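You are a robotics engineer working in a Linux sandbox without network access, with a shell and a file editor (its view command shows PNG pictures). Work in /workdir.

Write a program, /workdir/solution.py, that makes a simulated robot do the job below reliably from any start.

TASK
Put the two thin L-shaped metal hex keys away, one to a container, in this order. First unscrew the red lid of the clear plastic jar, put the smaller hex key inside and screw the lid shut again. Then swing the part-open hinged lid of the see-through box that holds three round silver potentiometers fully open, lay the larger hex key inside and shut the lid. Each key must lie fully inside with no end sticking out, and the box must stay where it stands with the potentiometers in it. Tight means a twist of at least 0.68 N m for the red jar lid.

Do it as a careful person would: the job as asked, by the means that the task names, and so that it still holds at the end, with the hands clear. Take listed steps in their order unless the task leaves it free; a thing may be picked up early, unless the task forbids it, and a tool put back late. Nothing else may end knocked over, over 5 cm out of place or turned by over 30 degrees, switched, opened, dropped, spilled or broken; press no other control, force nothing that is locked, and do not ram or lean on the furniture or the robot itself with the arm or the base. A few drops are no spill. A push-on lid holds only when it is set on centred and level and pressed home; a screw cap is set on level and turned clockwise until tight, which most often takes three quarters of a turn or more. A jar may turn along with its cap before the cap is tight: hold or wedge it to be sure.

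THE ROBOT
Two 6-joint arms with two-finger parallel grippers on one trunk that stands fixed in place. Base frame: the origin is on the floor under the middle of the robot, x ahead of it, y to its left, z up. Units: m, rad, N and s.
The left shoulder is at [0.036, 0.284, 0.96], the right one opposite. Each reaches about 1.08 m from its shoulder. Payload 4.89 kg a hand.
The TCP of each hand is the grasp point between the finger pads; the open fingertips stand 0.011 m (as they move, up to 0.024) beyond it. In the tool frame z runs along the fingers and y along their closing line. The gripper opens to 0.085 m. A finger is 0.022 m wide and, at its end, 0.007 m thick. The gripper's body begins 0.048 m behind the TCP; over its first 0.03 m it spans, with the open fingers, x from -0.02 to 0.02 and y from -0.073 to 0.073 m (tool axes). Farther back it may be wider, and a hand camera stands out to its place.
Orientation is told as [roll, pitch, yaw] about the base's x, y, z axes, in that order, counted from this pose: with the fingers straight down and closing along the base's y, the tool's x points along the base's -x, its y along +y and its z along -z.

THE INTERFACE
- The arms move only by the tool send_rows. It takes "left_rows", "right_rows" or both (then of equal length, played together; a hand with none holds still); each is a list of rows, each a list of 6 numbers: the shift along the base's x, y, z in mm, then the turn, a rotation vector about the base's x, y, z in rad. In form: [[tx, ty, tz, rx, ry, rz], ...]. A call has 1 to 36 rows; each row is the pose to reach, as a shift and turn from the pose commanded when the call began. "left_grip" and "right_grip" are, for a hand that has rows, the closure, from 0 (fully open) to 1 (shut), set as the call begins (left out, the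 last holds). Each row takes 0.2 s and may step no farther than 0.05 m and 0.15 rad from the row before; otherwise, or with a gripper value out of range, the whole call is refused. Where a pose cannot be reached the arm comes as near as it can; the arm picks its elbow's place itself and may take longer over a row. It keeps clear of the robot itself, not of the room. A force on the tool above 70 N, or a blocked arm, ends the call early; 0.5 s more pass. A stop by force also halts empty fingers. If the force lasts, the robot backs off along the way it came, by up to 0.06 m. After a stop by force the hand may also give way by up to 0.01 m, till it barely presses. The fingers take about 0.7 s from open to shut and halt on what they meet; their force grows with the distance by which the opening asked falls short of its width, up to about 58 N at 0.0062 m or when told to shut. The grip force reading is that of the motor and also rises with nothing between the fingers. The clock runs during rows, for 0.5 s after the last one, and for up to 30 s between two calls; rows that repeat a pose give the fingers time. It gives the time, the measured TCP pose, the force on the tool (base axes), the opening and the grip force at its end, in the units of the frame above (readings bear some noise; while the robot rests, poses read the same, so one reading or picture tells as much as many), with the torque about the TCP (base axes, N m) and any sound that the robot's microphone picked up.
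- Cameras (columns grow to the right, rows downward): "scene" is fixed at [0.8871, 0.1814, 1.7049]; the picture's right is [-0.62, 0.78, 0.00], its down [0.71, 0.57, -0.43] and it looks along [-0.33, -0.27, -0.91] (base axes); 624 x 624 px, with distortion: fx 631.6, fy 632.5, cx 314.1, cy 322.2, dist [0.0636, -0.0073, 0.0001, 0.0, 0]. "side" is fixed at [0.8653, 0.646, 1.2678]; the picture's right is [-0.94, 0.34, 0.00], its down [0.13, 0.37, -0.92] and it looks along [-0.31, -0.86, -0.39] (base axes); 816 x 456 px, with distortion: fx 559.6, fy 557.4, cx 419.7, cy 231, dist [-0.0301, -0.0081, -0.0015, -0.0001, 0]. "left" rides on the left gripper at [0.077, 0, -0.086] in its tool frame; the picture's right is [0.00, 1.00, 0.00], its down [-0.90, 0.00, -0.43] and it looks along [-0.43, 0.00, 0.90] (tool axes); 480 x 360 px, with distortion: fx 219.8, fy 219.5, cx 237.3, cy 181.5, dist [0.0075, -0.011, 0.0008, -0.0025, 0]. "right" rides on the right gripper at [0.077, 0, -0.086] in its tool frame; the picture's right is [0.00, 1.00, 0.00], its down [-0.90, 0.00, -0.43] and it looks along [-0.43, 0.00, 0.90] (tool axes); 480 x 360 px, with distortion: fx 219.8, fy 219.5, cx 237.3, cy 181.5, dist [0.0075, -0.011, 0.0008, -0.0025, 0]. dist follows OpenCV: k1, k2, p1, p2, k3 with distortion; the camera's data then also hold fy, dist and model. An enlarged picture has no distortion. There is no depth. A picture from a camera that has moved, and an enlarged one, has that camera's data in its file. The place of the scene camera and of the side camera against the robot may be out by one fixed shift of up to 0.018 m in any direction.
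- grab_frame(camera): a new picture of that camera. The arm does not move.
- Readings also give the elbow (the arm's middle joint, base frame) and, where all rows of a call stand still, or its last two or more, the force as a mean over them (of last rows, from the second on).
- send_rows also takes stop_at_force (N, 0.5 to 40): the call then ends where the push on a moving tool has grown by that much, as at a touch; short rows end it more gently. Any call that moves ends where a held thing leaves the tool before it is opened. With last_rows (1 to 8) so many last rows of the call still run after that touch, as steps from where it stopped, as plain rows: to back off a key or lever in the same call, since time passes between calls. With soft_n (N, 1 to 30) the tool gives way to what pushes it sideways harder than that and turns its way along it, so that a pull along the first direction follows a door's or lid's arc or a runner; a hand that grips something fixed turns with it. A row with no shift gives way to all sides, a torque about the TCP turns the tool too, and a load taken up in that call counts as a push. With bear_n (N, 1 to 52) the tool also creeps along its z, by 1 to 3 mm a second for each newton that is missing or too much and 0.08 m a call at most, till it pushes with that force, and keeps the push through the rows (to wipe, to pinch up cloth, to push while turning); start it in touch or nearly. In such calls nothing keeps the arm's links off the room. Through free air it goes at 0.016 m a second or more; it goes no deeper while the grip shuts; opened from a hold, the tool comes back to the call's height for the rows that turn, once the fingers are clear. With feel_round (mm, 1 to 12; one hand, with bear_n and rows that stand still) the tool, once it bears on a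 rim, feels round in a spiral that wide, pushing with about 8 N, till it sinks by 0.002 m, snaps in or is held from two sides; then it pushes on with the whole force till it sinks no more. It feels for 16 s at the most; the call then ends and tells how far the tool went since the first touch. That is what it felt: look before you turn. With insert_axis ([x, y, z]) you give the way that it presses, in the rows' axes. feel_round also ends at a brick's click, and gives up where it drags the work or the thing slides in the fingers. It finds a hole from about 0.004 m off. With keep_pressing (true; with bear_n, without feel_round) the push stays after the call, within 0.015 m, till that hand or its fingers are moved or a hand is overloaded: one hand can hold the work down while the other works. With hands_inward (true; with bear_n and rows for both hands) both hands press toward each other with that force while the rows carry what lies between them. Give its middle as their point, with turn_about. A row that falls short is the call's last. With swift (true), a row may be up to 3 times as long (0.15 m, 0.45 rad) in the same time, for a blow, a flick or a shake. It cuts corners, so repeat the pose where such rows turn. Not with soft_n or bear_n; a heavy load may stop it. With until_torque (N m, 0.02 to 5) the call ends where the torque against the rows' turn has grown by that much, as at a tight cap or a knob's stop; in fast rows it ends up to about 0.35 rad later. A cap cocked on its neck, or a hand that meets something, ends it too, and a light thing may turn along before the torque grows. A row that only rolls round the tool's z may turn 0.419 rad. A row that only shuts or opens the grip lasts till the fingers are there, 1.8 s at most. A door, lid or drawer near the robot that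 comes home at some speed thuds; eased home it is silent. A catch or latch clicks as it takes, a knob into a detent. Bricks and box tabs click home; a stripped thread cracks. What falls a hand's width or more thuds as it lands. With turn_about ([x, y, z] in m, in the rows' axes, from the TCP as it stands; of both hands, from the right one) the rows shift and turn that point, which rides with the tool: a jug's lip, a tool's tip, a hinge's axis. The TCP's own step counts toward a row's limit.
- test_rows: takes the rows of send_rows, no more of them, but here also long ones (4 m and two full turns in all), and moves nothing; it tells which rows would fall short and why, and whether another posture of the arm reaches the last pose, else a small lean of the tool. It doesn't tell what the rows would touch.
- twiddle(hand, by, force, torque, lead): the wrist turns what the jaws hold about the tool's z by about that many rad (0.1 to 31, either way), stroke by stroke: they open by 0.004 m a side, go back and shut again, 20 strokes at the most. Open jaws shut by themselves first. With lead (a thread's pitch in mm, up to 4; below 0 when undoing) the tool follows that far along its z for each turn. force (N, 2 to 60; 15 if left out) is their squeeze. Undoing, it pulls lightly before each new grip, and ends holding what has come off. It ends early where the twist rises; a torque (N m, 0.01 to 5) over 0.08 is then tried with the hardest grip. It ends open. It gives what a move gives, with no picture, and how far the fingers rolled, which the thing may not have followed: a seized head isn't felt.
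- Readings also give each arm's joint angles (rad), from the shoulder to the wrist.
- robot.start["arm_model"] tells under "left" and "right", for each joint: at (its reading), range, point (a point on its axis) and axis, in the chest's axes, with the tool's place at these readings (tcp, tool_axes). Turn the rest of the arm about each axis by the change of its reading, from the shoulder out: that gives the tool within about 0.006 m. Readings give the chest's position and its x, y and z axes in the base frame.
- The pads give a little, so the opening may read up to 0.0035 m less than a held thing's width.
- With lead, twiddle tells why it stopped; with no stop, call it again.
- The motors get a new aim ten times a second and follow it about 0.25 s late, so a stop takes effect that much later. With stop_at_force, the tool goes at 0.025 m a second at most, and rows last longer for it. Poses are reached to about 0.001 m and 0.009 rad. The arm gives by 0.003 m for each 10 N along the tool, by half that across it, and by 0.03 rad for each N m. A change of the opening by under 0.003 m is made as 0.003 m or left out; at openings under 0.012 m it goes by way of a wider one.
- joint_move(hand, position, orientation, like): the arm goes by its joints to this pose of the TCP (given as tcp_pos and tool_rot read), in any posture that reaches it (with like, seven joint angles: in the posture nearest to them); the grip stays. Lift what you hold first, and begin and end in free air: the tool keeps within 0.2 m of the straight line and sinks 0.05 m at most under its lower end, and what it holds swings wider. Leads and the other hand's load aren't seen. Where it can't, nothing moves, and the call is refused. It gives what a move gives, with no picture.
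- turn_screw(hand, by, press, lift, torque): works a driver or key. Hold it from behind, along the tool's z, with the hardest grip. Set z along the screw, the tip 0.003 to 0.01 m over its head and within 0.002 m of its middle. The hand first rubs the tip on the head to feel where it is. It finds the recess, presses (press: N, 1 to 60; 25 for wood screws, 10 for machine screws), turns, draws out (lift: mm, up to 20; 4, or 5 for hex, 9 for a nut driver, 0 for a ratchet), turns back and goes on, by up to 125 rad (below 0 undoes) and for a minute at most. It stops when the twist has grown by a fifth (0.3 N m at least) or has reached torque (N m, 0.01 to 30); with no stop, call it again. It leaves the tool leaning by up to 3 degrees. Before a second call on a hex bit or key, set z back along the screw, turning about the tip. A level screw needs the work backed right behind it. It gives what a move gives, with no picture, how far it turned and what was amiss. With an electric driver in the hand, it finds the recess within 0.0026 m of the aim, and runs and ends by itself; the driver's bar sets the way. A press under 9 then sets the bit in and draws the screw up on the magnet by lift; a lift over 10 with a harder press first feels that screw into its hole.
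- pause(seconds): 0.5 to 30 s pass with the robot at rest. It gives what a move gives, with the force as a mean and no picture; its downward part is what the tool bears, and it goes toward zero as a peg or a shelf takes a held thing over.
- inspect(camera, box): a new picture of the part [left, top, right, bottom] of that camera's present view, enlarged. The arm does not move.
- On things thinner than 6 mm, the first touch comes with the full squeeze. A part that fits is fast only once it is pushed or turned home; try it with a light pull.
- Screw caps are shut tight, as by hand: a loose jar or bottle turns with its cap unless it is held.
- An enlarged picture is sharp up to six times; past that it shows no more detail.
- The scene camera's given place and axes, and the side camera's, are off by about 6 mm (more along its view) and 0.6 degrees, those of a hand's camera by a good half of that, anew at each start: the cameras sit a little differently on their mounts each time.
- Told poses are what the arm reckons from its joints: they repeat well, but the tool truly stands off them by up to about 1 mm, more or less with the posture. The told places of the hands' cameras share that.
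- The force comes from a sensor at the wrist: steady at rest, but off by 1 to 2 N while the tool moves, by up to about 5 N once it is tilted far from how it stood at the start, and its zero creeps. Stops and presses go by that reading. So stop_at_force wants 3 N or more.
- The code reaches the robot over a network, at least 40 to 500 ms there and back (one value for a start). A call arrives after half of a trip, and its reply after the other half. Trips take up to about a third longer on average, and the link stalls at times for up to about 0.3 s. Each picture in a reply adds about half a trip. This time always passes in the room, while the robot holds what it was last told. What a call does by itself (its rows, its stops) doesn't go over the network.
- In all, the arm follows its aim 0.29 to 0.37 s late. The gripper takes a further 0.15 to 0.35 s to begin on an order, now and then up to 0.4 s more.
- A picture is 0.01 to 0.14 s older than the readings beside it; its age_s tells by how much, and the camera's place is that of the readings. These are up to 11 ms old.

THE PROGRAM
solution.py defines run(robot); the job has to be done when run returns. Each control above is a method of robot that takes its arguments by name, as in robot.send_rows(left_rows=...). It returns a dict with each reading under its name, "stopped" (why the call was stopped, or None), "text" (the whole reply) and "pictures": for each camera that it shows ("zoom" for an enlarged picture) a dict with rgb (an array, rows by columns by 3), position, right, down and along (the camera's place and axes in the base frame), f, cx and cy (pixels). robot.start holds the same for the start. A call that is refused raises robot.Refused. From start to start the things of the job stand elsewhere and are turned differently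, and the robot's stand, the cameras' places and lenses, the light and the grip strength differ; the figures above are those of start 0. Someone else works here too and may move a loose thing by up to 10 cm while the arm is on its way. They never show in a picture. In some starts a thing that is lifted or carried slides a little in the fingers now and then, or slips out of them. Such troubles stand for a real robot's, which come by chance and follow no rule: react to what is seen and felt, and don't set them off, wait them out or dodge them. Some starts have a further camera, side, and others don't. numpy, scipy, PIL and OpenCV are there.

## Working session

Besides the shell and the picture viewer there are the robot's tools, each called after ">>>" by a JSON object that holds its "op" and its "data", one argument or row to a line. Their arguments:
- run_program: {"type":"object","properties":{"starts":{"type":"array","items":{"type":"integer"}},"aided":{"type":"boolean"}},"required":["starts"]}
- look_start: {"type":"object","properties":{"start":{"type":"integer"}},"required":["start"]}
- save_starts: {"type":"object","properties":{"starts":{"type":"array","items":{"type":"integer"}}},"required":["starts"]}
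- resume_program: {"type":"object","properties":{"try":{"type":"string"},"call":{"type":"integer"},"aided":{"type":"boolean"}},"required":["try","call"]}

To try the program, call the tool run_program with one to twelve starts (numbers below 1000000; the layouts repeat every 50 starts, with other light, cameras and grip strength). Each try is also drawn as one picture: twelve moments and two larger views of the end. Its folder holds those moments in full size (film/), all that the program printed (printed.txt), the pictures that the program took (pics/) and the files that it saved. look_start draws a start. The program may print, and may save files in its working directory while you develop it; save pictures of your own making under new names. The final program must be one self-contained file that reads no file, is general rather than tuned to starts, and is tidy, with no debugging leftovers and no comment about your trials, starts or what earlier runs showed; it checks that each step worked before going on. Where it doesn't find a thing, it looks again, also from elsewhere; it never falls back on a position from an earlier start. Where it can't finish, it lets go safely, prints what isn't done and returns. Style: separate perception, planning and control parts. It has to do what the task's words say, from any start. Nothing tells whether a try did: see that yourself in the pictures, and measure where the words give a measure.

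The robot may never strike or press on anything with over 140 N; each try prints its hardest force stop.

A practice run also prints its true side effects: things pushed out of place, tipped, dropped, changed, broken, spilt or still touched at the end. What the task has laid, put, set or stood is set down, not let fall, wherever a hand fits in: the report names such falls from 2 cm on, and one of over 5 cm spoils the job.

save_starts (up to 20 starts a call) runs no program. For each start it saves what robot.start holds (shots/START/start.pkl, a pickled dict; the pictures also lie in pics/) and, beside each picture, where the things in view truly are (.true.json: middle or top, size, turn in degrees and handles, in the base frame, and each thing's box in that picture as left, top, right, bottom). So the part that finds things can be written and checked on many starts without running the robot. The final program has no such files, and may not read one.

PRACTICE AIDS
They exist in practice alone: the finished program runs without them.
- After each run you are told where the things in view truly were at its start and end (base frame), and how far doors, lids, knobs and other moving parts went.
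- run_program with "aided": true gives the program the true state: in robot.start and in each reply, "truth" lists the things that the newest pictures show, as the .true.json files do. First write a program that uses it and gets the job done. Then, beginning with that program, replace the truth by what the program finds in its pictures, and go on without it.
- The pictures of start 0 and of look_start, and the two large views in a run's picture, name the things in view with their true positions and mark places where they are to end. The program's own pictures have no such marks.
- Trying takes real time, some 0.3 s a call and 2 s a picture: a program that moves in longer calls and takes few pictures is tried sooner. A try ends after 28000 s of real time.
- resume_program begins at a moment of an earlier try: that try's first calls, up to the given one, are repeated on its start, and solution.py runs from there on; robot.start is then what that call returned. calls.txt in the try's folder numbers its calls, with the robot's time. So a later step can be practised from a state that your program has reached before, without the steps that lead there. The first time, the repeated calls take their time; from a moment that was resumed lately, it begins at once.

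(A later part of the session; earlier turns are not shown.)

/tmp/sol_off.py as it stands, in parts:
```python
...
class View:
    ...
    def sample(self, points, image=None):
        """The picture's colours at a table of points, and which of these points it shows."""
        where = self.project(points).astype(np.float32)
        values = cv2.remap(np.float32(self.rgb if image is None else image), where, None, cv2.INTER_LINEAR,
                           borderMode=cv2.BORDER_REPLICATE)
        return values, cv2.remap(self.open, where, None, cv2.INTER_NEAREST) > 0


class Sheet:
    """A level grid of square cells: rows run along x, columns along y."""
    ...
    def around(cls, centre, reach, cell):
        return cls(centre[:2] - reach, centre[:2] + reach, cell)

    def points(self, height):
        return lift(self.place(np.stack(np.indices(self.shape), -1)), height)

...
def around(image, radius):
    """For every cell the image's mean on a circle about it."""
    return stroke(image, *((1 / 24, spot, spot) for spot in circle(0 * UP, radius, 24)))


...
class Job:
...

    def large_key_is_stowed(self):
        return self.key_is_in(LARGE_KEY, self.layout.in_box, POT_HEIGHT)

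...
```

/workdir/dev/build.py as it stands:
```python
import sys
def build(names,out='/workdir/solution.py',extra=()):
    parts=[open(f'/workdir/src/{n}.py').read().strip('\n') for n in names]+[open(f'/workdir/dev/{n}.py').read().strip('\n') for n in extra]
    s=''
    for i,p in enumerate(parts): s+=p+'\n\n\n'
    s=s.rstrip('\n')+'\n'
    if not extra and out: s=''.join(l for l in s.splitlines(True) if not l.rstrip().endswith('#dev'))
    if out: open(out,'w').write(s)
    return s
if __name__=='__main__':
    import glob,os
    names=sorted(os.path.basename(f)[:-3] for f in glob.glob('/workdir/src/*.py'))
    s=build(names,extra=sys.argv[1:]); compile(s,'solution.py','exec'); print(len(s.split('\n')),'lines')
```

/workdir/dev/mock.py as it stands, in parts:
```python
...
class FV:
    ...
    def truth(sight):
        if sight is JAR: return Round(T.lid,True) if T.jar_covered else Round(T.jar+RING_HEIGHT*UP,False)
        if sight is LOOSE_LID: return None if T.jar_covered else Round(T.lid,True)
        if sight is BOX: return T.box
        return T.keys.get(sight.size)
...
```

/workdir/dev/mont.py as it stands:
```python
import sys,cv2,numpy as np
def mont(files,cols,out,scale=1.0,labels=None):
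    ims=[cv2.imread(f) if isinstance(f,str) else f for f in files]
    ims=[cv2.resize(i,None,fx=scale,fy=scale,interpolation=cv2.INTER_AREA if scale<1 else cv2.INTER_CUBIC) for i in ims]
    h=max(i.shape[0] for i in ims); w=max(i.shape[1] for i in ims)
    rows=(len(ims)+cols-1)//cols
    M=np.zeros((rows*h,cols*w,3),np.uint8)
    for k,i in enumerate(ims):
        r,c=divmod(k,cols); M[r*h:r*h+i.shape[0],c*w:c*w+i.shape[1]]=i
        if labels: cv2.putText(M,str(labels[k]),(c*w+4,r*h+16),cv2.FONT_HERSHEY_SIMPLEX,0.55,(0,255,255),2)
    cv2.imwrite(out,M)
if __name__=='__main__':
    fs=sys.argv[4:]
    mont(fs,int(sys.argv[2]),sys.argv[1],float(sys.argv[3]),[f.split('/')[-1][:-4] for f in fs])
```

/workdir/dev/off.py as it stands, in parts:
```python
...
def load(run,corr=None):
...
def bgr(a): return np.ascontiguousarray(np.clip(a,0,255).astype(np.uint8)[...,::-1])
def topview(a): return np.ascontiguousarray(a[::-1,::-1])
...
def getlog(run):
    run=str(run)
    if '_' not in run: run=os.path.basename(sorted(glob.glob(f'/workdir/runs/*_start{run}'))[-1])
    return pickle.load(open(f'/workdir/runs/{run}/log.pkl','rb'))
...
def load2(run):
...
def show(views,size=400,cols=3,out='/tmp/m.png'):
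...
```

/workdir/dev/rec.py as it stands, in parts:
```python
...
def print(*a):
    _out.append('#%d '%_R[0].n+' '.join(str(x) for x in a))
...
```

```bash
cd /workdir && cat src/40_control.py src/41_mover.py src/23_keys.py src/26_sights.py
```

```text
# ======================================================================================
# Control
# ======================================================================================

class Arm:
    """One arm with its gripper."""
    ROWS_A_CALL = 24

    def __init__(self, rig, side):
        self.rig, self.side = rig, side
        self.chain = Chain(rig.readings['arm_model'][side], np.array(rig.readings['chest position']))
        self.flipped = False
        self.load = None

    def _reading(self, name):
        return np.array(self.rig.readings[f'{self.side}_{name}'], float)

    @property
    def pose(self):
        return Pose(self._reading('tcp_pos'),
                    Rotation.from_euler('xyz', self._reading('tool_rot')).as_matrix() @ TOOL_DOWN)

    @property
    def opening(self):
        return float(np.clip(self._reading('width'), 0, FULL_OPENING))

    @property
    def force(self):
        return self._reading('force')

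    @property
    def torque(self):
        return self._reading('ft_torque')

    @property
    def holds_load(self):
        return abs(self.opening - self.load.width) < min(0.005, 0.6 * self.load.width)

    def _send(self, rows, **options):
        return self.rig.call('send_rows', **{f'{self.side}_rows': np.array(rows, float).tolist()}, **options)['stopped']

    def follow(self, poses, **options):
        """Runs through the poses and comes to rest; tells why it was stopped, or None."""
        origin, poses = self.pose, list(poses) + [poses[-1]]
        for first in range(0, len(poses), self.ROWS_A_CALL):
            batch = poses[first:first + self.ROWS_A_CALL]
            stopped = self._send([[*1000 * (pose.p - origin.p), *turn_vector(pose.R @ origin.R.T)] for pose in batch],
                                 **options)
            if stopped:
                return stopped
            origin = batch[-1]
        return None

    def move(self, goal, step=0.02, **options):
        return self.follow(between(self.pose, goal, step), **options)

    def nudge(self, shift=(0, 0, 0), spin=0.0, step=0.002, spin_step=0.12, **options):
        """Shifts, and turns about the vertical, from the pose last commanded; for moves in contact."""
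        count = max(1, math.ceil(max(length(shift) / step, abs(spin) / spin_step)))
        shares = np.minimum(np.arange(1, count + 2) / count, 1)
        return self._send(np.outer(shares, [*1000 * np.array(shift), 0, 0, spin]), **options)

    def touch_down(self, depth, force=4.0):
        """Sinks slowly, by that depth at the most; tells whether it met something."""
        return self.nudge(-depth * UP, stop_at_force=force) is not None

    def feel_round(self, width):
        """Bears down lightly and circles, up to that far, until what the hand holds sinks in."""
        self._send(np.zeros((3, 6)), bear_n=8.0, feel_round=1000 * width)

    def rest(self):
        """Stands still for a moment, which gives the force as a mean."""
        self._send(np.zeros((3, 6)))

    def set_opening(self, opening):
        self._send(np.zeros((1, 6)), **{f'{self.side}_grip': 1 - opening / FULL_OPENING})
        return self.opening

    def change_posture(self, pose, flipped):
        """Goes by the joints to a pose in free air, with the wrist flipped or not."""
        like = self.chain.readings(self.chain.solve(pose, flipped)[0])
        self.rig.call('joint_move', hand=self.side, position=pose.p.tolist(), like=like.tolist(),
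                      orientation=Rotation.from_matrix(pose.R @ TOOL_DOWN).as_euler('xyz').tolist())
        self.flipped = flipped


class Rig:
    """The robot: its two arms, its cameras and its latest readings."""

    def __init__(self, robot):
        self.robot, self.readings = robot, dict(robot.start)
        self.arms = {side: Arm(self, side) for side in ('left', 'right')}
        self.corrections = {camera: Pose(np.zeros(3), np.eye(3)) for camera in robot.start['pictures']}
        self.first_views = {camera: self._view(camera, picture) for camera, picture in robot.start['pictures'].items()}
        self._mounts = {side: arm.pose.inverse().times(self.first_views[side].told) for side, arm in self.arms.items()}

    def call(self, name, **arguments):
        try:
            reply = getattr(self.robot, name)(**arguments)
        except self.robot.Refused as refusal:
            raise Trouble(f'{name} was refused: {refusal}') from refusal
        self.readings.update(reply)
        return reply

    def _view(self, camera, picture):
        if camera not in self.arms:
            return View(camera, picture, self.corrections[camera],
                        [part for arm in self.arms.values() for part in arm_silhouette(arm)])
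        arm = self.arms[camera]
        return View(camera, {**picture, 'position': arm.pose.apply(CAMERA_IN_TOOL)}, self.corrections[camera],
                    [arm.pose.apply(part) for part in hand_silhouette(arm.opening)])

    def picture(self, camera):
        return self._view(camera, self.call('grab_frame', camera=camera)['pictures'][camera])

    def close_up(self, camera, target, reach):
        """An enlarged picture of what lies within reach of the target."""
        lens = self.first_views[camera]
        told = self.arms[camera].pose.times(self._mounts[camera]) if camera in self.arms else lens.told
        local = told.times(self.corrections[camera]).local(target)
        half = np.clip(reach * lens.focal[0] / local[2], lens.size.min() / 12, lens.size.min() / 2 - 1)
        middle = np.clip(lens.pixels(local), half, lens.size - half)
        box = [int(edge) for edge in (*middle - half, *middle + half)]
        return self._view(camera, self.call('inspect', camera=camera, box=box)['pictures']['zoom'])

class Mover:
    """Takes the hands about on free ways, one at a time: the other is parked, unless it holds the jar."""

    def __init__(self, rig, layout):
        self.arms, self.layout = list(rig.arms.values()), layout

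    def relief(self, *without, arm=None):
        return self.layout.relief(without, [other for other in self.arms if other.flipped and other is not arm])

    @property
    def free_arms(self):
        return [arm for arm in self.arms if not arm.flipped]

    def parked(self, arm):
        return length(arm.pose.p - park_pose(arm).p) < 0.01

    def _travel(self, arm, goal):
        if length(arm.pose.p - goal.p) < 0.002 and length(turn_vector(arm.pose.R @ goal.R.T)) < 0.015:
            return
        plan = plan_carry if arm.load else plan_route
        stopped = arm.follow(plan(arm, self.relief(arm=arm), goal))
        if stopped or length(arm.pose.p - goal.p) > 0.005:
            raise Trouble(f'the {arm.side} hand did not get to {goal.p.round(3)}: {stopped}')

    def park(self, but=None):
        for arm in self.free_arms:
            if arm is not but and not self.parked(arm):
                self._travel(arm, park_pose(arm))

    def go(self, arm, goal):
        self.park(but=arm)
        self._travel(arm, goal)

    def _change_posture(self, arm, change, pose):
        """Makes a change of posture at the pose or, if the joints find no way there, farther from the bench."""
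        self.park()
        for back in (0.0, 0.09, 0.18):
            try:
                return change(Pose(lift(pose.backed(back).p, pose.p[2]), pose.R))
            except Trouble:
                continue
        raise Trouble(f'the {arm.side} wrist does not turn over')

    def flip(self, arm, ready):
        """Turns the arm's wrist over, to reach in from the side."""
        self._change_posture(arm, lambda pose: arm.change_posture(pose, True), ready)

    def unflip(self, arm):
        """Lets go of the jar, draws back and parks."""
        def leave_by(pose):
            arm.move(pose, 0.035)
            arm.change_posture(park_pose(arm), False)

        self.park()
        if apart(arm.pose.p, self.layout.jar) < RUN_UP - 0.005:
            arm.set_opening(FULL_OPENING)
            arm.move(arm.pose.backed(RUN_UP), 0.012)
        back, level = arm.pose.backed(0.12 if arm.pose.p[2] < self.layout.ground.height + 0.1 else 0.0), 0.25
        self._change_posture(arm, leave_by, Pose(lift(back.p, self.layout.ground.height + level), back.R))
# ======================================================================================
# Perception: the hex keys
# ======================================================================================

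def stroke(image, *pieces):
    """For every cell the weighted sum of the image's means along pieces (weight, offset, offset) next to it."""
    reach = math.ceil(max(length(end) for _, *ends in pieces for end in ends))
    padded = cv2.copyMakeBorder(image, reach, reach, reach, reach, cv2.BORDER_CONSTANT)
    total = np.zeros_like(image)
    for weight, start, end in pieces:
        spots = np.rint(np.linspace(start[:2], end[:2], min(8, 1 + round(length(end - start))))).astype(int) + reach
        for row, column in spots:
            cv2.scaleAdd(padded[row:row + len(image), column:column + image.shape[1]], weight / len(spots), total, total)
    return total


class Bars:
    """The thin straight bars that a view shows on a level plane, such as the arms of a key.

    A bar stands out from a ground which is alike on both of its sides.
    """

    def __init__(self, view, sheet, height):
        colours, shown = view.sample(sheet.points(height))
        usual = np.log(cv2.medianBlur(np.uint8(colours), 2 * round(0.008 / sheet.cell) + 1) + np.float32(20))
        colours, self.cell = np.log(colours + 20), sheet.cell
        self._contrast = (colours - usual)[..., 0] * shown
        self._smooth = cv2.GaussianBlur(colours, (0, 0), 0.001 / sheet.cell)

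    def running(self, degrees):
        """For every cell, from 0 to 1: does a bar run through it in that direction?"""
        along, across = (heading(radians(angle)) / self.cell for angle in (degrees, degrees + 90))
        lines = abs(stroke(self._contrast, (1, -0.002 * along, 0.002 * along)))
        core = stroke(lines, (1, -0.0018 * across, 0.0018 * across))
        flanks = stroke(lines, (0.5, 0.0045 * across, 0.0065 * across), (0.5, -0.0045 * across, -0.0065 * across))
        step = stroke(self._smooth, (1, 0.006 * across, 0.007 * across), (-1, -0.006 * across, -0.007 * across))
        return np.clip((core - flanks) / (core + 0.15), 0, 1) / (1 + (abs(step).sum(-1) / 0.9) ** 4)


class EdgePairs:
    """The parallel edges, a key's width apart, that a view shows against a level plane, whatever the ground."""

    def __init__(self, view, sheet, height):
        self.eye, self.sheet, self.height = view.pose.p, sheet, height
        colours, shown = view.sample(sheet.points(height))
        colours = cv2.GaussianBlur(np.log(colours + 20), (0, 0), 0.0003 / sheet.cell)
        slopes = np.stack(np.gradient(colours, axis=(0, 1)), -1) * cv2.erode(np.uint8(shown), disc(2))[..., None, None]
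        self._table = np.array([self._running(slopes, radians(degrees)) for degrees in range(0, 180, 10)])

    def _running(self, slopes, angle):
        along, across = (0.001 * heading(way)[:2] / self.sheet.cell for way in (angle, angle + math.pi / 2))
        rise = abs(stroke(slopes @ np.float32(across), (1, -2 * along, 2 * along))).max(-1)
        unrest = stroke(abs(slopes @ np.float32(along)), (1, -2 * along, 2 * along)).max(-1)
        edges = cv2.dilate(np.clip((rise - 1.5 * unrest) / (rise + 0.06), 0, 1), disc(1))
        return np.max([np.minimum(*(stroke(edges, (1, side * across, side * across)) for side in (half, -half)))
                       for half in (1.5, 2.0, 2.5, 3.0)], 0)

    def at(self, points):
        """From 0 to 1: does a pair of any direction show where these points of space do?"""
        return self._table.max(0)[self.sheet.index(seen_against(self.eye, points, self.height))]

    def along(self, points):
        """The same for straight rows of points in space, and a pair that runs along each row."""
        flat = seen_against(self.eye, points, self.height)
        tens = np.rint(np.degrees(bearing(flat[..., -1:, :] - flat[..., :1, :])) / 10).astype(int)
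        return self._table[(tens % len(self._table), *self.sheet.index(flat))]


class Change:
    """Where two views from the same place differ, against a level plane about a centre."""

    def __init__(self, before, after, centre):
        self.eye, self.sheet, self.height = after.pose.p, Sheet.around(centre, 0.15, 0.0005), centre[2]
        (old, shown), (new, _) = (view.sample(self.sheet.points(self.height)) for view in (before, after))
        old, new = (np.log(cv2.GaussianBlur(colours.mean(-1), (0, 0), 0.8) + 20) for colours in (old, new))
        new, slack = new - np.median((new - old)[shown]), disc(0.0012 / self.sheet.cell)
        self._changed = shown & (np.maximum(cv2.erode(old, slack) - new, new - cv2.dilate(old, slack)) > 0.1)
        self._same = cv2.erode(np.uint8(shown & ~self._changed), disc(0.002 / self.sheet.cell))

    def area(self, holds, height):
        """How much has changed of that part of a level plane which a container holds."""
        points = seen_against(self.eye, self.sheet.points(self.height)[self._changed], height)
        return holds(points).sum() * (self.sheet.cell * (self.eye[2] - height) / (self.eye[2] - self.height)) ** 2

    def rules_out(self, points):
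        """Which points of space show where nothing has changed."""
        return self._same[self.sheet.index(seen_against(self.eye, points, self.height))]


def both(first, second):
    """A score of two that is low unless each is high."""
    return (first + second) / 4 + np.minimum(first, second) / 2


def key_scores(view, sheet, height, angles):
    """For each size, side and angle (in degrees): how well a level key with its bend in each cell fits the picture."""
    running = functools.cache(Bars(view, sheet, height).running)

    def arm(degrees, reach):
        way, evidence = heading(radians(degrees)) / sheet.cell, running(degrees % 180)
        inner = stroke(evidence, (1, 0.005 * way, 0.6 * reach * way), (-0.5, -0.005 * way, -0.011 * way))
        outer = stroke(evidence, (1, 0.6 * reach * way, (reach - 0.001) * way),
                       (-0.5, (reach + 0.001) * way, (reach + 0.007) * way))
        return both(inner, outer)

    for size, degrees in itertools.product((SMALL_KEY, LARGE_KEY), angles):
        long = arm(degrees, size.long)
        for side in (1, -1):
            short = arm(degrees + side * round(math.degrees(KEY_BEND)), size.short)
            yield (size, side, degrees), both(long, short) * (size.long / SMALL_KEY.long) ** 0.35


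def find_keys(view, sheet, height, allowed=True, angles=range(0, 360, 5), least=0.2):
    """(score, key) for all that looks like a key lying level at that height, the best first."""
    best, which, kinds = np.zeros(sheet.shape, np.float32), np.zeros(sheet.shape, int), []
    for kind, scores in key_scores(view, sheet, height, angles):
        which[scores > best], best = len(kinds), np.maximum(best, scores)
        kinds.append(kind)
    best, found = best * allowed, []
    peaks = np.argwhere((best > least) & (best == ndimage.maximum_filter(best, round(0.008 / sheet.cell))))
    for index in sorted(map(tuple, peaks), key=lambda index: -best[index]):
        size, side, degrees = kinds[which[index]]
        key = Key(size, side, Pose(lift(sheet.place(index), height), about_z(radians(degrees))))
        if all(np.mean(spatial.distance.cdist(key.line(), other.line()).min(1) < 0.004) < 0.2 for _, other in found):
            found.append((best[index], key))
    return found


def key_fits(maps, weigh, size, poses):
    """How well a key in each of these poses in space fits the edges of several views."""
    def arm(way, reach, count):
        stations = np.r_[-0.009, -0.006, np.linspace(0.005, reach - 0.001, count), reach + 0.003, reach + 0.006]
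        points = poses.apply(np.outer(stations, way))
        shown = np.array([edges.along(points) for edges in maps]) * weigh(points)
        fits = shown[..., 2:-2].mean(-1) - 0.3 * shown[..., [0, 1, -2, -1]].mean(-1)
        return 0.7 * fits.mean(0) + 0.3 * fits.min(0)

    return 0.65 * arm(heading(0.0), size.long, 12) + 0.35 * arm(heading(KEY_BEND), size.short, 6)


def likely_poses(maps, weigh, size, cloud, random):
    """Many poses of a key whose long arm runs through the cloud of points along edges that all views show."""
    def best(candidates, evidence, count):
        return candidates[np.argsort(np.mean(evidence, 0) + np.min(evidence, 0))[-count:]]

    cloud = best(cloud, np.array([edges.at(cloud) for edges in maps]) * weigh(cloud), 4000)
    pairs = random.choice(cloud, (2, 150000))
    rows = np.linspace(*pairs[:, abs(length(pairs[1] - pairs[0]) - 0.6 * size.long) < 0.25 * size.long], 12, axis=1)
    rows = random.choice(best(rows, [edges.along(rows).mean(-1) for edges in maps], 300), 30000)
    ways = unit(rows[:, -1] - rows[:, 0])
    across = unit(np.cross(ways, random.normal(size=ways.shape)))
    return Pose(rows[:, 0] - random.uniform(0, 0.6 * size.long, (len(rows), 1)) * ways,
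                np.stack([ways, across, np.cross(ways, across)], -1))


def find_key_askew(views, change, size, foot, height, least):
    """The key that lies anyhow near a place on the bench, up to that height over it, or None."""
    def weigh(points):
        return 1 - 0.7 * change.rules_out(points) if change else 1

    maps = [EdgePairs(view, Sheet.around(foot, 0.1, 0.0005), foot[2] + height / 2) for view in views]
    sheet, random = Sheet.around(foot, 0.065, 0.0012), np.random.default_rng(0)
    cloud = np.vstack([sheet.points(foot[2] + rise).reshape(-1, 3) for rise in np.arange(0.001, height, sheet.cell)])
    poses = likely_poses(maps, weigh, size, cloud, random)
    for spread in (1.0, 1.0, 0.7, 0.7, 0.5, 0.3, 0.15, 0.0):
        sunk = poses.apply(Key(size, 1, None).skeleton())[..., 2].min(-1) < foot[2]
        scores = key_fits(maps, weigh, size, poses) - sunk
        best = poses.pick(np.repeat(np.argsort(-scores)[:round(1 + 300 * spread)], 25))
        wobble = spread * random.normal(size=(2, len(best.p), 3)) * random.random((len(best.p), 1))
        poses = best.times(Pose(wobble[0] * (0.004, 0.0015, 0.0015),
                                Rotation.from_rotvec(wobble[1] * (0.5, 0.05, 0.05)).as_matrix()))
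    print('askew score', scores.max().round(2))  #dev
    return Key(size, 1, poses.pick(0)) if scores.max() > least else None
# ======================================================================================
# Perception: what to look for
#
# A sight spots its thing roughly in a wide view, as a list of (score, place on the bench), and
# measures it in a close view, which gives None if it isn't there.
# ======================================================================================

class Round(NamedTuple):
    """The top of the lid (filled), or the ring of the open jar."""
    centre: np.ndarray
    filled: bool


class RoundSight(NamedTuple):
    name: str
    forms: tuple
    reach = 0.065

    @property
    def height(self):
        return np.mean([height for height, _ in self.forms])

    def spot(self, view, sheet, layout):
        bench = layout.ground.height
        found = [find_red_round(view, sheet, bench + height, filled) for height, filled in self.forms]
        return [(score, lift(centre, bench)) for score, centre in found if score > 0.3]

    def measure(self, view, place, layout):
        for height, filled in self.forms:
            score, centre = find_red_round(view, Sheet.around(place, self.reach, 0.001), place[2] + height, filled)
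            edge = fit_red_edge(view, centre) if score > 0.4 else None
            if edge is not None:
                scale = (LID_RADIUS if filled else RING_RADIUS) / edge[1]
                by_size = view.pose.p + scale * (edge[0] - view.pose.p)
                if abs(by_size[2] - centre[2]) < 0.02:
                    return Round(by_size if filled and by_size[2] > centre[2] + 0.006 else edge[0], filled)
        return None


class BoxSight:
    name, height, reach = 'parts box', 0.03, 0.11

    def spot(self, view, sheet, layout):
        score, row = find_pot_row(view, sheet, layout.ground.height)
        return [(score, row.p)] if score > 0.15 else []

    def measure(self, view, place, layout):
        score, row = find_pot_row(view, Sheet.around(place, 0.06, 0.0005), place[2])
        likeness, box = fit_box(view, row, layout.ground) if score > 0.25 else (0, None)
        return box if likeness > 0.3 else None


class KeySight(NamedTuple):
    size: KeySize
    height, reach = 0.002, 0.06

    @property
    def name(self):
        return self.size.name

    def _keys(self, view, sheet, layout, **options):
        """(score, key) for what lies on the bench, or on the loose lid, the best first."""
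        def lying_on(floor):
            level = floor + self.size.thick / 2
            return find_keys(view, sheet, level, layout.open_bench(sheet.points(level)), **options)

        def over_lid(key):
            return apart(view.locate(view.project(key.middle), layout.lid[2]), layout.lid) < LID_RADIUS

        found = lying_on(layout.ground.height)
        if layout.lid_is_loose and apart(sheet.points(0), layout.lid).min() < LID_RADIUS:
            found = ([(score, key) for score, key in found if not over_lid(key)]
                     + [(score, key) for score, key in lying_on(layout.lid[2]) if over_lid(key)])
        return sorted((pair for pair in found if layout.doubts(pair[1]) < 2), key=lambda pair: -pair[0])

    def spot(self, view, sheet, layout):
        return [(score - 0.15 * (key.size != self.size), lift(key.middle, layout.ground.height))
                for score, key in self._keys(view, sheet, layout, least=0.25)]

    def measure(self, view, place, layout):
        found = [key for _, key in self._keys(view, Sheet.around(place, self.reach, 0.0006), layout, least=0.3)
                 if key.size == self.size and apart(key.middle, place) < self.reach - 0.035]
        if not found:
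            return None
        degrees = round(math.degrees(bearing(found[0].pose.R[:, 0])))
        finer = self._keys(view, Sheet.around(found[0].middle, self.reach, 0.0005), layout,
                           angles=range(degrees - 4, degrees + 5))
        return next((key for _, key in finer if key.is_like(found[0], 0.005)), found[0])


JAR = RoundSight('jar', ((SHUT_JAR_HEIGHT, True), (RING_HEIGHT, False)))
LOOSE_LID = RoundSight('jar lid', ((LID_HEIGHT, True),))
BOX = BoxSight()
```

```bash
cd /workdir && cat > /tmp/a1.py <<'E'
exec(open('dev/off.py').read())
V,L=load2('026_start55')
print([k for k in V if isinstance(k,int) and k>195])
show([V[k] for k in (201,209,219,242,243,251)],size=480)
log,ex=getlog('026_start55')
for c in (196,201,231,232,233,234,235,237,242,243,251):
    e=[x for x in log if x['call']==c][0]
    print(c,{n:(t['centre'],t.get('yaw'),t.get('tilt')) for n,t in e['truth'].items() if n in('large hex key','clear parts box')})
print(log[-1]['truth'].keys())
print(ex['corr'])
print([x['text'] for x in log if x['call'] in(233,235)])
E
python /tmp/a1.py
```

```text
[196, 197, 201, 202, 203, 209, 214, 219, 221, 223, 225, 242, 243, 251]
196 {'large hex key': ([0.851, -0.028, 0.862], 30.0, 0), 'clear parts box': ([0.82, 0.08, 0.878], -90.0, 0)}
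201 {'large hex key': ([0.851, -0.028, 0.862], 30.0, 0), 'clear parts box': ([0.82, 0.08, 0.878], -90.0, 0)}
231 {'large hex key': ([0.848, -0.032, 0.863], 13.0, 2), 'clear parts box': ([0.82, 0.08, 0.878], -90.0, 0)}
232 {'large hex key': ([0.849, -0.032, 0.886], 14.0, 3), 'clear parts box': ([0.82, 0.08, 0.878], -90.0, 0)}
233 {'large hex key': ([0.827, 0.049, 0.918], -87.0, 46), 'clear parts box': ([0.82, 0.08, 0.878], -90.0, 0)}
234 {'large hex key': ([0.819, 0.102, 0.921], -135.0, 51), 'clear parts box': ([0.82, 0.08, 0.878], -90.0, 0)}
235 {'large hex key': ([0.819, 0.103, 0.886], -136.0, 51), 'clear parts box': ([0.82, 0.08, 0.878], -90.0, 0)}
237 {'large hex key': ([0.816, 0.104, 0.877], -143.0, 27), 'clear parts box': ([0.82, 0.08, 0.878], -90.0, 0)}
242 {'large hex key': ([0.816, 0.104, 0.877], -143.0, 27), 'clear parts box': ([0.82, 0.08, 0.878], -90.0, 0)}
243 {'large hex key': ([0.816, 0.104, 0.877], -143.0, 27), 'clear parts box': ([0.82, 0.08, 0.878], -90.0, 0)}
251 {'large hex key': ([0.816, 0.104, 0.877], -143.0, 28), 'clear parts box': ([0.82, 0.08, 0.878], -90.0, 0)}
dict_keys(['plastic jar', 'small hex key', 'clear box lid', 'large hex key', 'clear parts box', 'tape hook', 'long clamp handle', 'long clamp jaw', 'vice jaw', 'red jar lid', 'router switch', 'router battery', 'tester switch', 'coil tester', 'router motor', 'white spare pickup', 'small tape measure', 'beige wood', 'ash practice blank', 'router bit', 'cordless plunge router', 'cream spare pickup', 'maple brace', 'mahogany chip', 'mahogany brace', 'maple chip', 'vice handle'])
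{'left': (array([ 0.0015, -0.0013, -0.0015]), array([[ 1.    , -0.0045, -0.0035],
       [ 0.0045,  1.    , -0.0046],
       [ 0.0035,  0.0046,  1.    ]])), 'right': (array([ 0.0046,  0.0025, -0.0034]), array([[ 1.    ,  0.003 , -0.0013],
       [-0.003 ,  1.    ,  0.0032],
       [ 0.0013, -0.0032,  1.    ]])), 'scene': (array([0.0058, 0.0094, 0.0008]), array([[ 0.9999,  0.0082, -0.0101],
       [-0.0081,  1.    ,  0.0037],
       [ 0.0101, -0.0036,  0.9999]]))}
["t: 635.3\nleft_tcp_pos: [0.8264, 0.0544, 0.955]\nleft_tool_rot: [0.344, 0.241, -2.251]\nleft_force: [0.3, 0.3, -0.2]\nleft_ft_torque: [0.01, 0.02, -0.07]\nleft_width: 0.0043\nleft_grasp_force: 41.6\nleft_joint angles: [0.312, 0.742, 0.0, 1.187, 2.337, 1.658, -1.998]\nleft_elbow: [0.331, 0.3249, 1.2741]\nright_tcp_pos: [0.4501, -0.4505, 1.1998]\nright_tool_rot: [0.004, -0.003, 0.002]\nright_force: [0.7, -0.6, 0.0]\nright_ft_torque: [0.11, 0.09, 0.0]\nright_width: 0.0853\nright_grasp_force: 0.1\nright_joint angles: [-0.429, -0.281, 0.0, 1.663, 1.384, 1.567, -0.431]\nright_elbow: [-0.0439, -0.3639, 1.368]\nleft joints allow a turn about the tool's z of: [1.047, -5.061]\nchest position: [0.0001, -0.0001, 0.9601]\nchest axes: [[1.0, 0.0, 0.0], [0.0, 1.0, 0.0], [0.0, 0.0, 1.0]]", "t: 642.3\nleft_tcp_pos: [0.817, 0.0942, 0.9217]\nleft_tool_rot: [0.002, 0.417, 3.138]\nleft_force: [0.4, 0.0, 1.9]\nleft_ft_torque: [0.06, 0.08, -0.04]\nleft_width: 0.0043\nleft_grasp_force: 41.3\nleft_joint angles: [0.276, 0.719, 0.0, 1.316, 2.44, 1.679, -2.894]\nleft_elbow: [0.3281, 0.337, 1.28]\nright_tcp_pos: [0.4501, -0.4505, 1.1998]\nright_tool_rot: [0.002, -0.003, 0.002]\nright_force: [0.7, -0.5, 0.1]\nright_ft_torque: [0.08, 0.08, 0.0]\nright_width: 0.0853\nright_grasp_force: 0.1\nright_joint angles: [-0.429, -0.281, 0.0, 1.663, 1.384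, 1.567, -0.431]\nright_elbow: [-0.0439, -0.3639, 1.368]\nleft joints allow a turn about the tool's z of: [0.175, -5.934]\nchest position: [0.0001, -0.0001, 0.9601]\nchest axes: [[1.0, 0.0, 0.0], [0.0, 1.0, 0.0], [0.0, 0.0, 1.0]]\nstopped in row 11 (left hand): the force on the tool changed by as much as was asked; the commanded pose now lies on the row's line, as far along as the tool got"]
```

View /tmp/m.png

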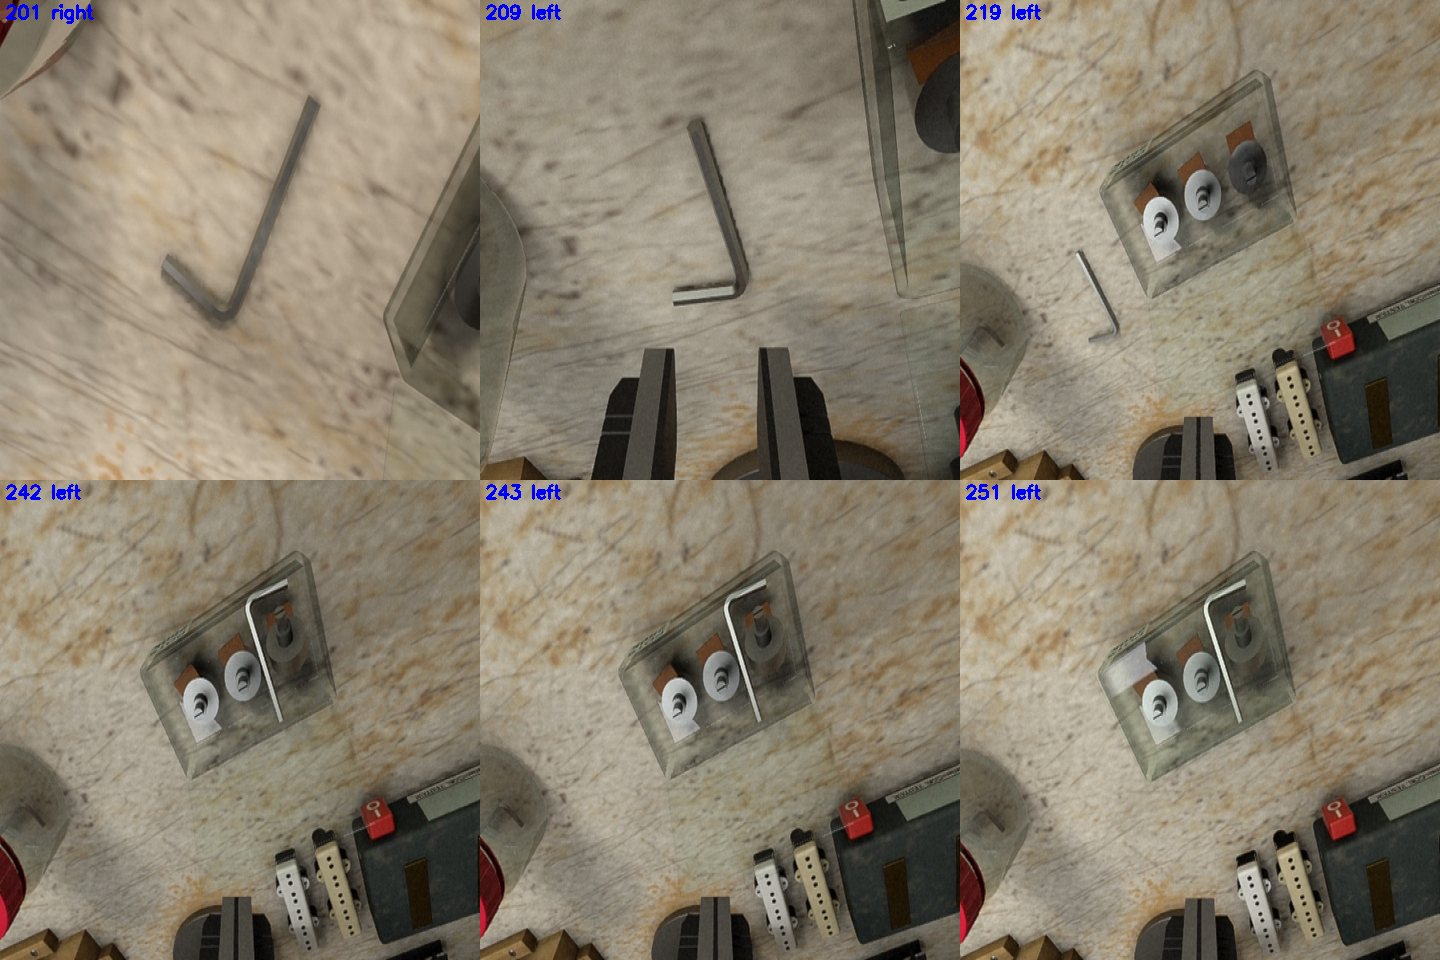

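```bash
cd /workdir && cat > /tmp/a2.py <<'E'
exec(open('dev/off.py').read())
import json
ims=[]
for s in (55,58,72,77,89,96,97,98):
    V,L=load2(f'026_start{s}')
    log,ex=getlog(f'026_start{s}')
    k=[c for c,v in V.items() if 'large_key_is_stowed' in v.tag and 'change' in v.tag][-1]
    v=V[k]; b=v.truth['clear parts box']; c=np.array(b['centre'])
    sh=Sheet.around(c,0.07,0.0003); col,_=v.sample(sh.points(0.875))
    im=bgr(topview(col)); cv2.putText(im,str(s),(5,25),0,0.8,(255,0,0),2); ims.append(im)
    li=[e for e in log if 'stow_large_key/let_in' in e['tag']]
    print(s,b['yaw'],[(e['call'],e['state'].get('stopped') is not None,e['truth']['large hex key']['centre'],e['truth']['large hex key']['tilt']) for e in li[:3]])
show(ims,size=400,cols=4)
for f in sorted(glob.glob('shots/0/*/*scene*.true.json')+glob.glob('shots/0/*scene*.true.json'))[:1]:
    d=json.load(open(f)); d=d if isinstance(d,list) else d.get('things',d)
    for t in d:
        if 'potent' in t['name'] or 'box' in t['name']: print(t)
E
python /tmp/a2.py; cat src/25_box.py
```

```text
55 -90.0 [(235, True, [0.819, 0.103, 0.886], 51), (236, False, [0.819, 0.103, 0.889], 51), (237, False, [0.816, 0.104, 0.877], 27)]
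58 -90.0 [(279, False, [0.819, -0.025, 0.896], 0), (280, False, [0.819, -0.025, 0.874], 27), (281, False, [0.819, -0.025, 0.874], 27)]
72 -90.0 [(235, False, [0.867, 0.03, 0.897], 1), (236, False, [0.866, 0.03, 0.877], 1), (237, False, [0.866, 0.03, 0.877], 1)]
77 -90.0 [(253, False, [0.816, 0.074, 0.895], 0), (254, False, [0.817, 0.075, 0.874], 27), (255, False, [0.817, 0.075, 0.874], 27)]
89 -90.0 [(225, False, [0.816, 0.022, 0.897], 0), (226, False, [0.816, 0.022, 0.877], 2), (227, False, [0.816, 0.022, 0.877], 2)]
96 -90.0 [(227, False, [0.816, -0.026, 0.898], 1), (228, False, [0.818, -0.026, 0.874], 27), (229, False, [0.818, -0.026, 0.874], 27)]
97 -90.0 [(262, False, [0.818, 0.026, 0.896], 0), (263, False, [0.818, 0.025, 0.874], 27), (264, False, [0.818, 0.025, 0.874], 27)]
98 -91.0 [(214, False, [0.814, 0.024, 0.889], 24), (215, False, [0.811, 0.026, 0.874], 25), (216, False, [0.811, 0.026, 0.874], 25)]
{'name': 'clear box lid', 'centre': [0.831, 0.03, 0.922], 'handles': [[0.808, 0.03, 0.949]], 'moves': 'turns', 'axis': [0.0, 1.0, 0.0], 'pivot': [0.851, 0.03, 0.897], 'now': 49.7, 'shut_open': [0.0, 120.0], 'box': [194, 454, 276, 543]}
{'name': 'clear parts box', 'centre': [0.82, 0.03, 0.878], 'size': [0.105, 0.062, 0.036], 'yaw': -90.0, 'tilt': 0, 'foot_top_z': [0.86, 0.896], 'box': [197, 451, 290, 545]}
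{'name': 'potentiometer shaft', 'centre': [0.823, 0.062, 0.887], 'moves': 'turns', 'axis': [0.0, 0.0, -1.0], 'pivot': [0.823, 0.062, 0.883], 'now': -0.0, 'shut_open': [0.0, 300.0], 'box': [258, 511, 263, 517]}
{'name': 'volume potentiometer', 'centre': [0.82, 0.062, 0.873], 'size': [0.024, 0.03, 0.019], 'yaw': -90.0, 'tilt': 0, 'foot_top_z': [0.864, 0.883], 'box': [252, 501, 275, 527]}
{'name': 'potentiometer shaft', 'centre': [0.823, 0.031, 0.887], 'moves': 'turns', 'axis': [0.0, 0.0, -1.0], 'pivot': [0.823, 0.031, 0.883], 'now': 0.0, 'shut_open': [0.0, 300.0], 'box': [240, 495, 245, 502]}
{'name': 'potentiometer shaft', 'centre': [0.823, 0.0, 0.887], 'moves': 'turns', 'axis': [0.0, 0.0, -1.0], 'pivot': [0.823, 0.0, 0.883], 'now': -0.0, 'shut_open': [0.0, 300.0], 'box': [221, 480, 227, 486]}
# ======================================================================================
# Perception: the parts box
# ======================================================================================

def pot_scores(view, sheet, bench):
    """For every cell: does the round edge of a potentiometer's top run about it?"""
    colours, shown = view.sample(sheet.points(bench + POT_HEIGHT))
    logs = cv2.GaussianBlur(np.log(colours + 20), (0, 0), 0.0005 / sheet.cell)
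    slopes = np.stack(np.gradient(logs, axis=(0, 1)), -1) * (0.001 / sheet.cell * shown[..., None, None])
    scores = 0
    for way in circle(0 * UP, 1, 24):
        outward, sideways = (abs(slopes @ np.float32(axis[:2])).max(-1) for axis in (way, np.cross(way, UP)))
        spot = way * POT_RADIUS / sheet.cell
        scores += stroke((outward - sideways) / (outward + sideways + 0.04), (1 / 24, spot, spot))
    return scores


def find_pot_row(view, sheet, bench):
    """(score, pose) for the best row of three potentiometers; it runs along the pose's y."""
    scores = cv2.dilate(pot_scores(view, sheet, bench), disc(0.0012 / sheet.cell))
    best = -np.inf, None
    for yaw in np.radians(np.arange(-90, 90, 3)):
        step = heading(yaw + math.pi / 2) * POT_PITCH / sheet.cell
        three = np.array([scores, stroke(scores, (1, step, step)), stroke(scores, (1, -step, -step))])
        row = (three.min(0) + three.mean(0)) / 2
        if row.max() > best[0]:
            best = row.max(), Pose(lift(sheet.place(np.unravel_index(row.argmax(), row.shape)), bench), about_z(yaw))
    return best


def box_faces(angle):
    """(tint, corners in the box's frame) of its floor, the two skins of its walls, its flap and the flap's tab."""
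    faces = []
    for inset in (0.0, BOX_WALL):
        floor = lift((BOX_HALF - inset) * np.array([(-1, -1), (1, -1), (1, 1), (-1, 1)]), inset)
        faces += [(0.25, floor)] + [(0.5, np.vstack([ends, lift(ends[::-1], BOX_HEIGHT)]))
                                    for ends in np.stack([floor, np.roll(floor, 1, 0)], 1)]
    for near, far, half in ((0, FLAP_LENGTH, BOX_HALF[1]), (FLAP_LENGTH - 0.002, FLAP_LENGTH + FLAP_TAB, TAB_HALF)):
        faces.append((1.0, np.array([flap_point(angle, radius) + (0, side * half, 0)
                                     for radius, side in ((near, -1), (near, 1), (far, 1), (far, -1))])))
    return faces


class Tint:
    """The faint green that each layer of the box's plastic adds to a picture."""
    SURROUND, BORDER = (71, 71), (35, 35)

    def __init__(self, view, ground):
        self.view, self.scale = view, 200 / view.size.min()
        backdrop = view.locate(np.stack(np.indices(view.open.shape)[::-1], -1), ground.height + 0.01)
        usable = np.float32((view.open > 0) & (view.rgb.max(-1) < 250) & (view.rgb.min(-1) > 20)
                            & (ground.clutter(0.004)[ground.sheet.index(backdrop)] == 0))
        colours, self.weight = (cv2.resize(image, None, fx=self.scale, fy=self.scale, interpolation=cv2.INTER_AREA)
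                                for image in (np.float32(view.rgb), usable))
        green = np.log(colours + 5) @ np.float32([-0.59, 1, -0.41])
        green -= np.median(green)
        self.weight = self.weight ** 4 / (1 + ((green - 0.02) / 0.05) ** 8)
        self.detail = self._detail(green)

    def _detail(self, image):
        usual = cv2.blur(image * self.weight, self.SURROUND) / (cv2.blur(self.weight, self.SURROUND) + 1e-3)
        return (image - usual) * self.weight

    def likeness(self, pose, angle):
        """How well a box that stands so explains the picture, up to 1."""
        layers = np.zeros(self.weight.shape, np.float32)
        for tint, face in box_faces(angle):
            corners = np.int32(16 * ((self.view.project(pose.apply(face)) + 0.5) * self.scale - 0.5))
            layers += cv2.fillConvexPoly(np.zeros(layers.shape, np.uint8), corners, 255 * tint, cv2.LINE_AA, 4)
        near = cv2.blur(layers, self.BORDER) > 1
        model, seen = self._detail(layers)[near], self.detail[near]
        return float(model @ seen / (length(model) * length(seen) + 1e-9))


def fit_box(view, row, ground):
    """(likeness, box) out of a close view and the pose of its row of potentiometers."""
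    tint = Tint(view, ground)

    def placed(values):
        """Shift in mm, turn and flap angle in degrees."""
        return row.times(Pose(lift(values / 1000, 0.0), about_z(radians(values[2])))), radians(values[3])

    def misfit(values):
        return -tint.likeness(*placed(values))

    places = [(-1000 * POT_OFFSET, 0, 0), (1000 * POT_OFFSET, 0, 180)]
    for _ in range(2):
        guess = min((np.r_[place, angle] for place in places for angle in np.arange(0, 125, 2.5)), key=misfit)
        simplex = guess + np.vstack([np.zeros(4), np.diag([1.5, 1.5, 1.5, 3])])
        fit = optimize.minimize(misfit, guess, method='Nelder-Mead',
                                options={'initial_simplex': simplex, 'xatol': 0.1, 'fatol': 1e-3})
        places = [fit.x[:3]]
    pose, angle = placed(fit.x)
    pots = pose.local(row.apply(np.outer([-1, 0, 1], [0, POT_PITCH, 0])))
    return -fit.fun, Box(pose, np.clip(angle, 0, FLAP_OPEN), pots)
```

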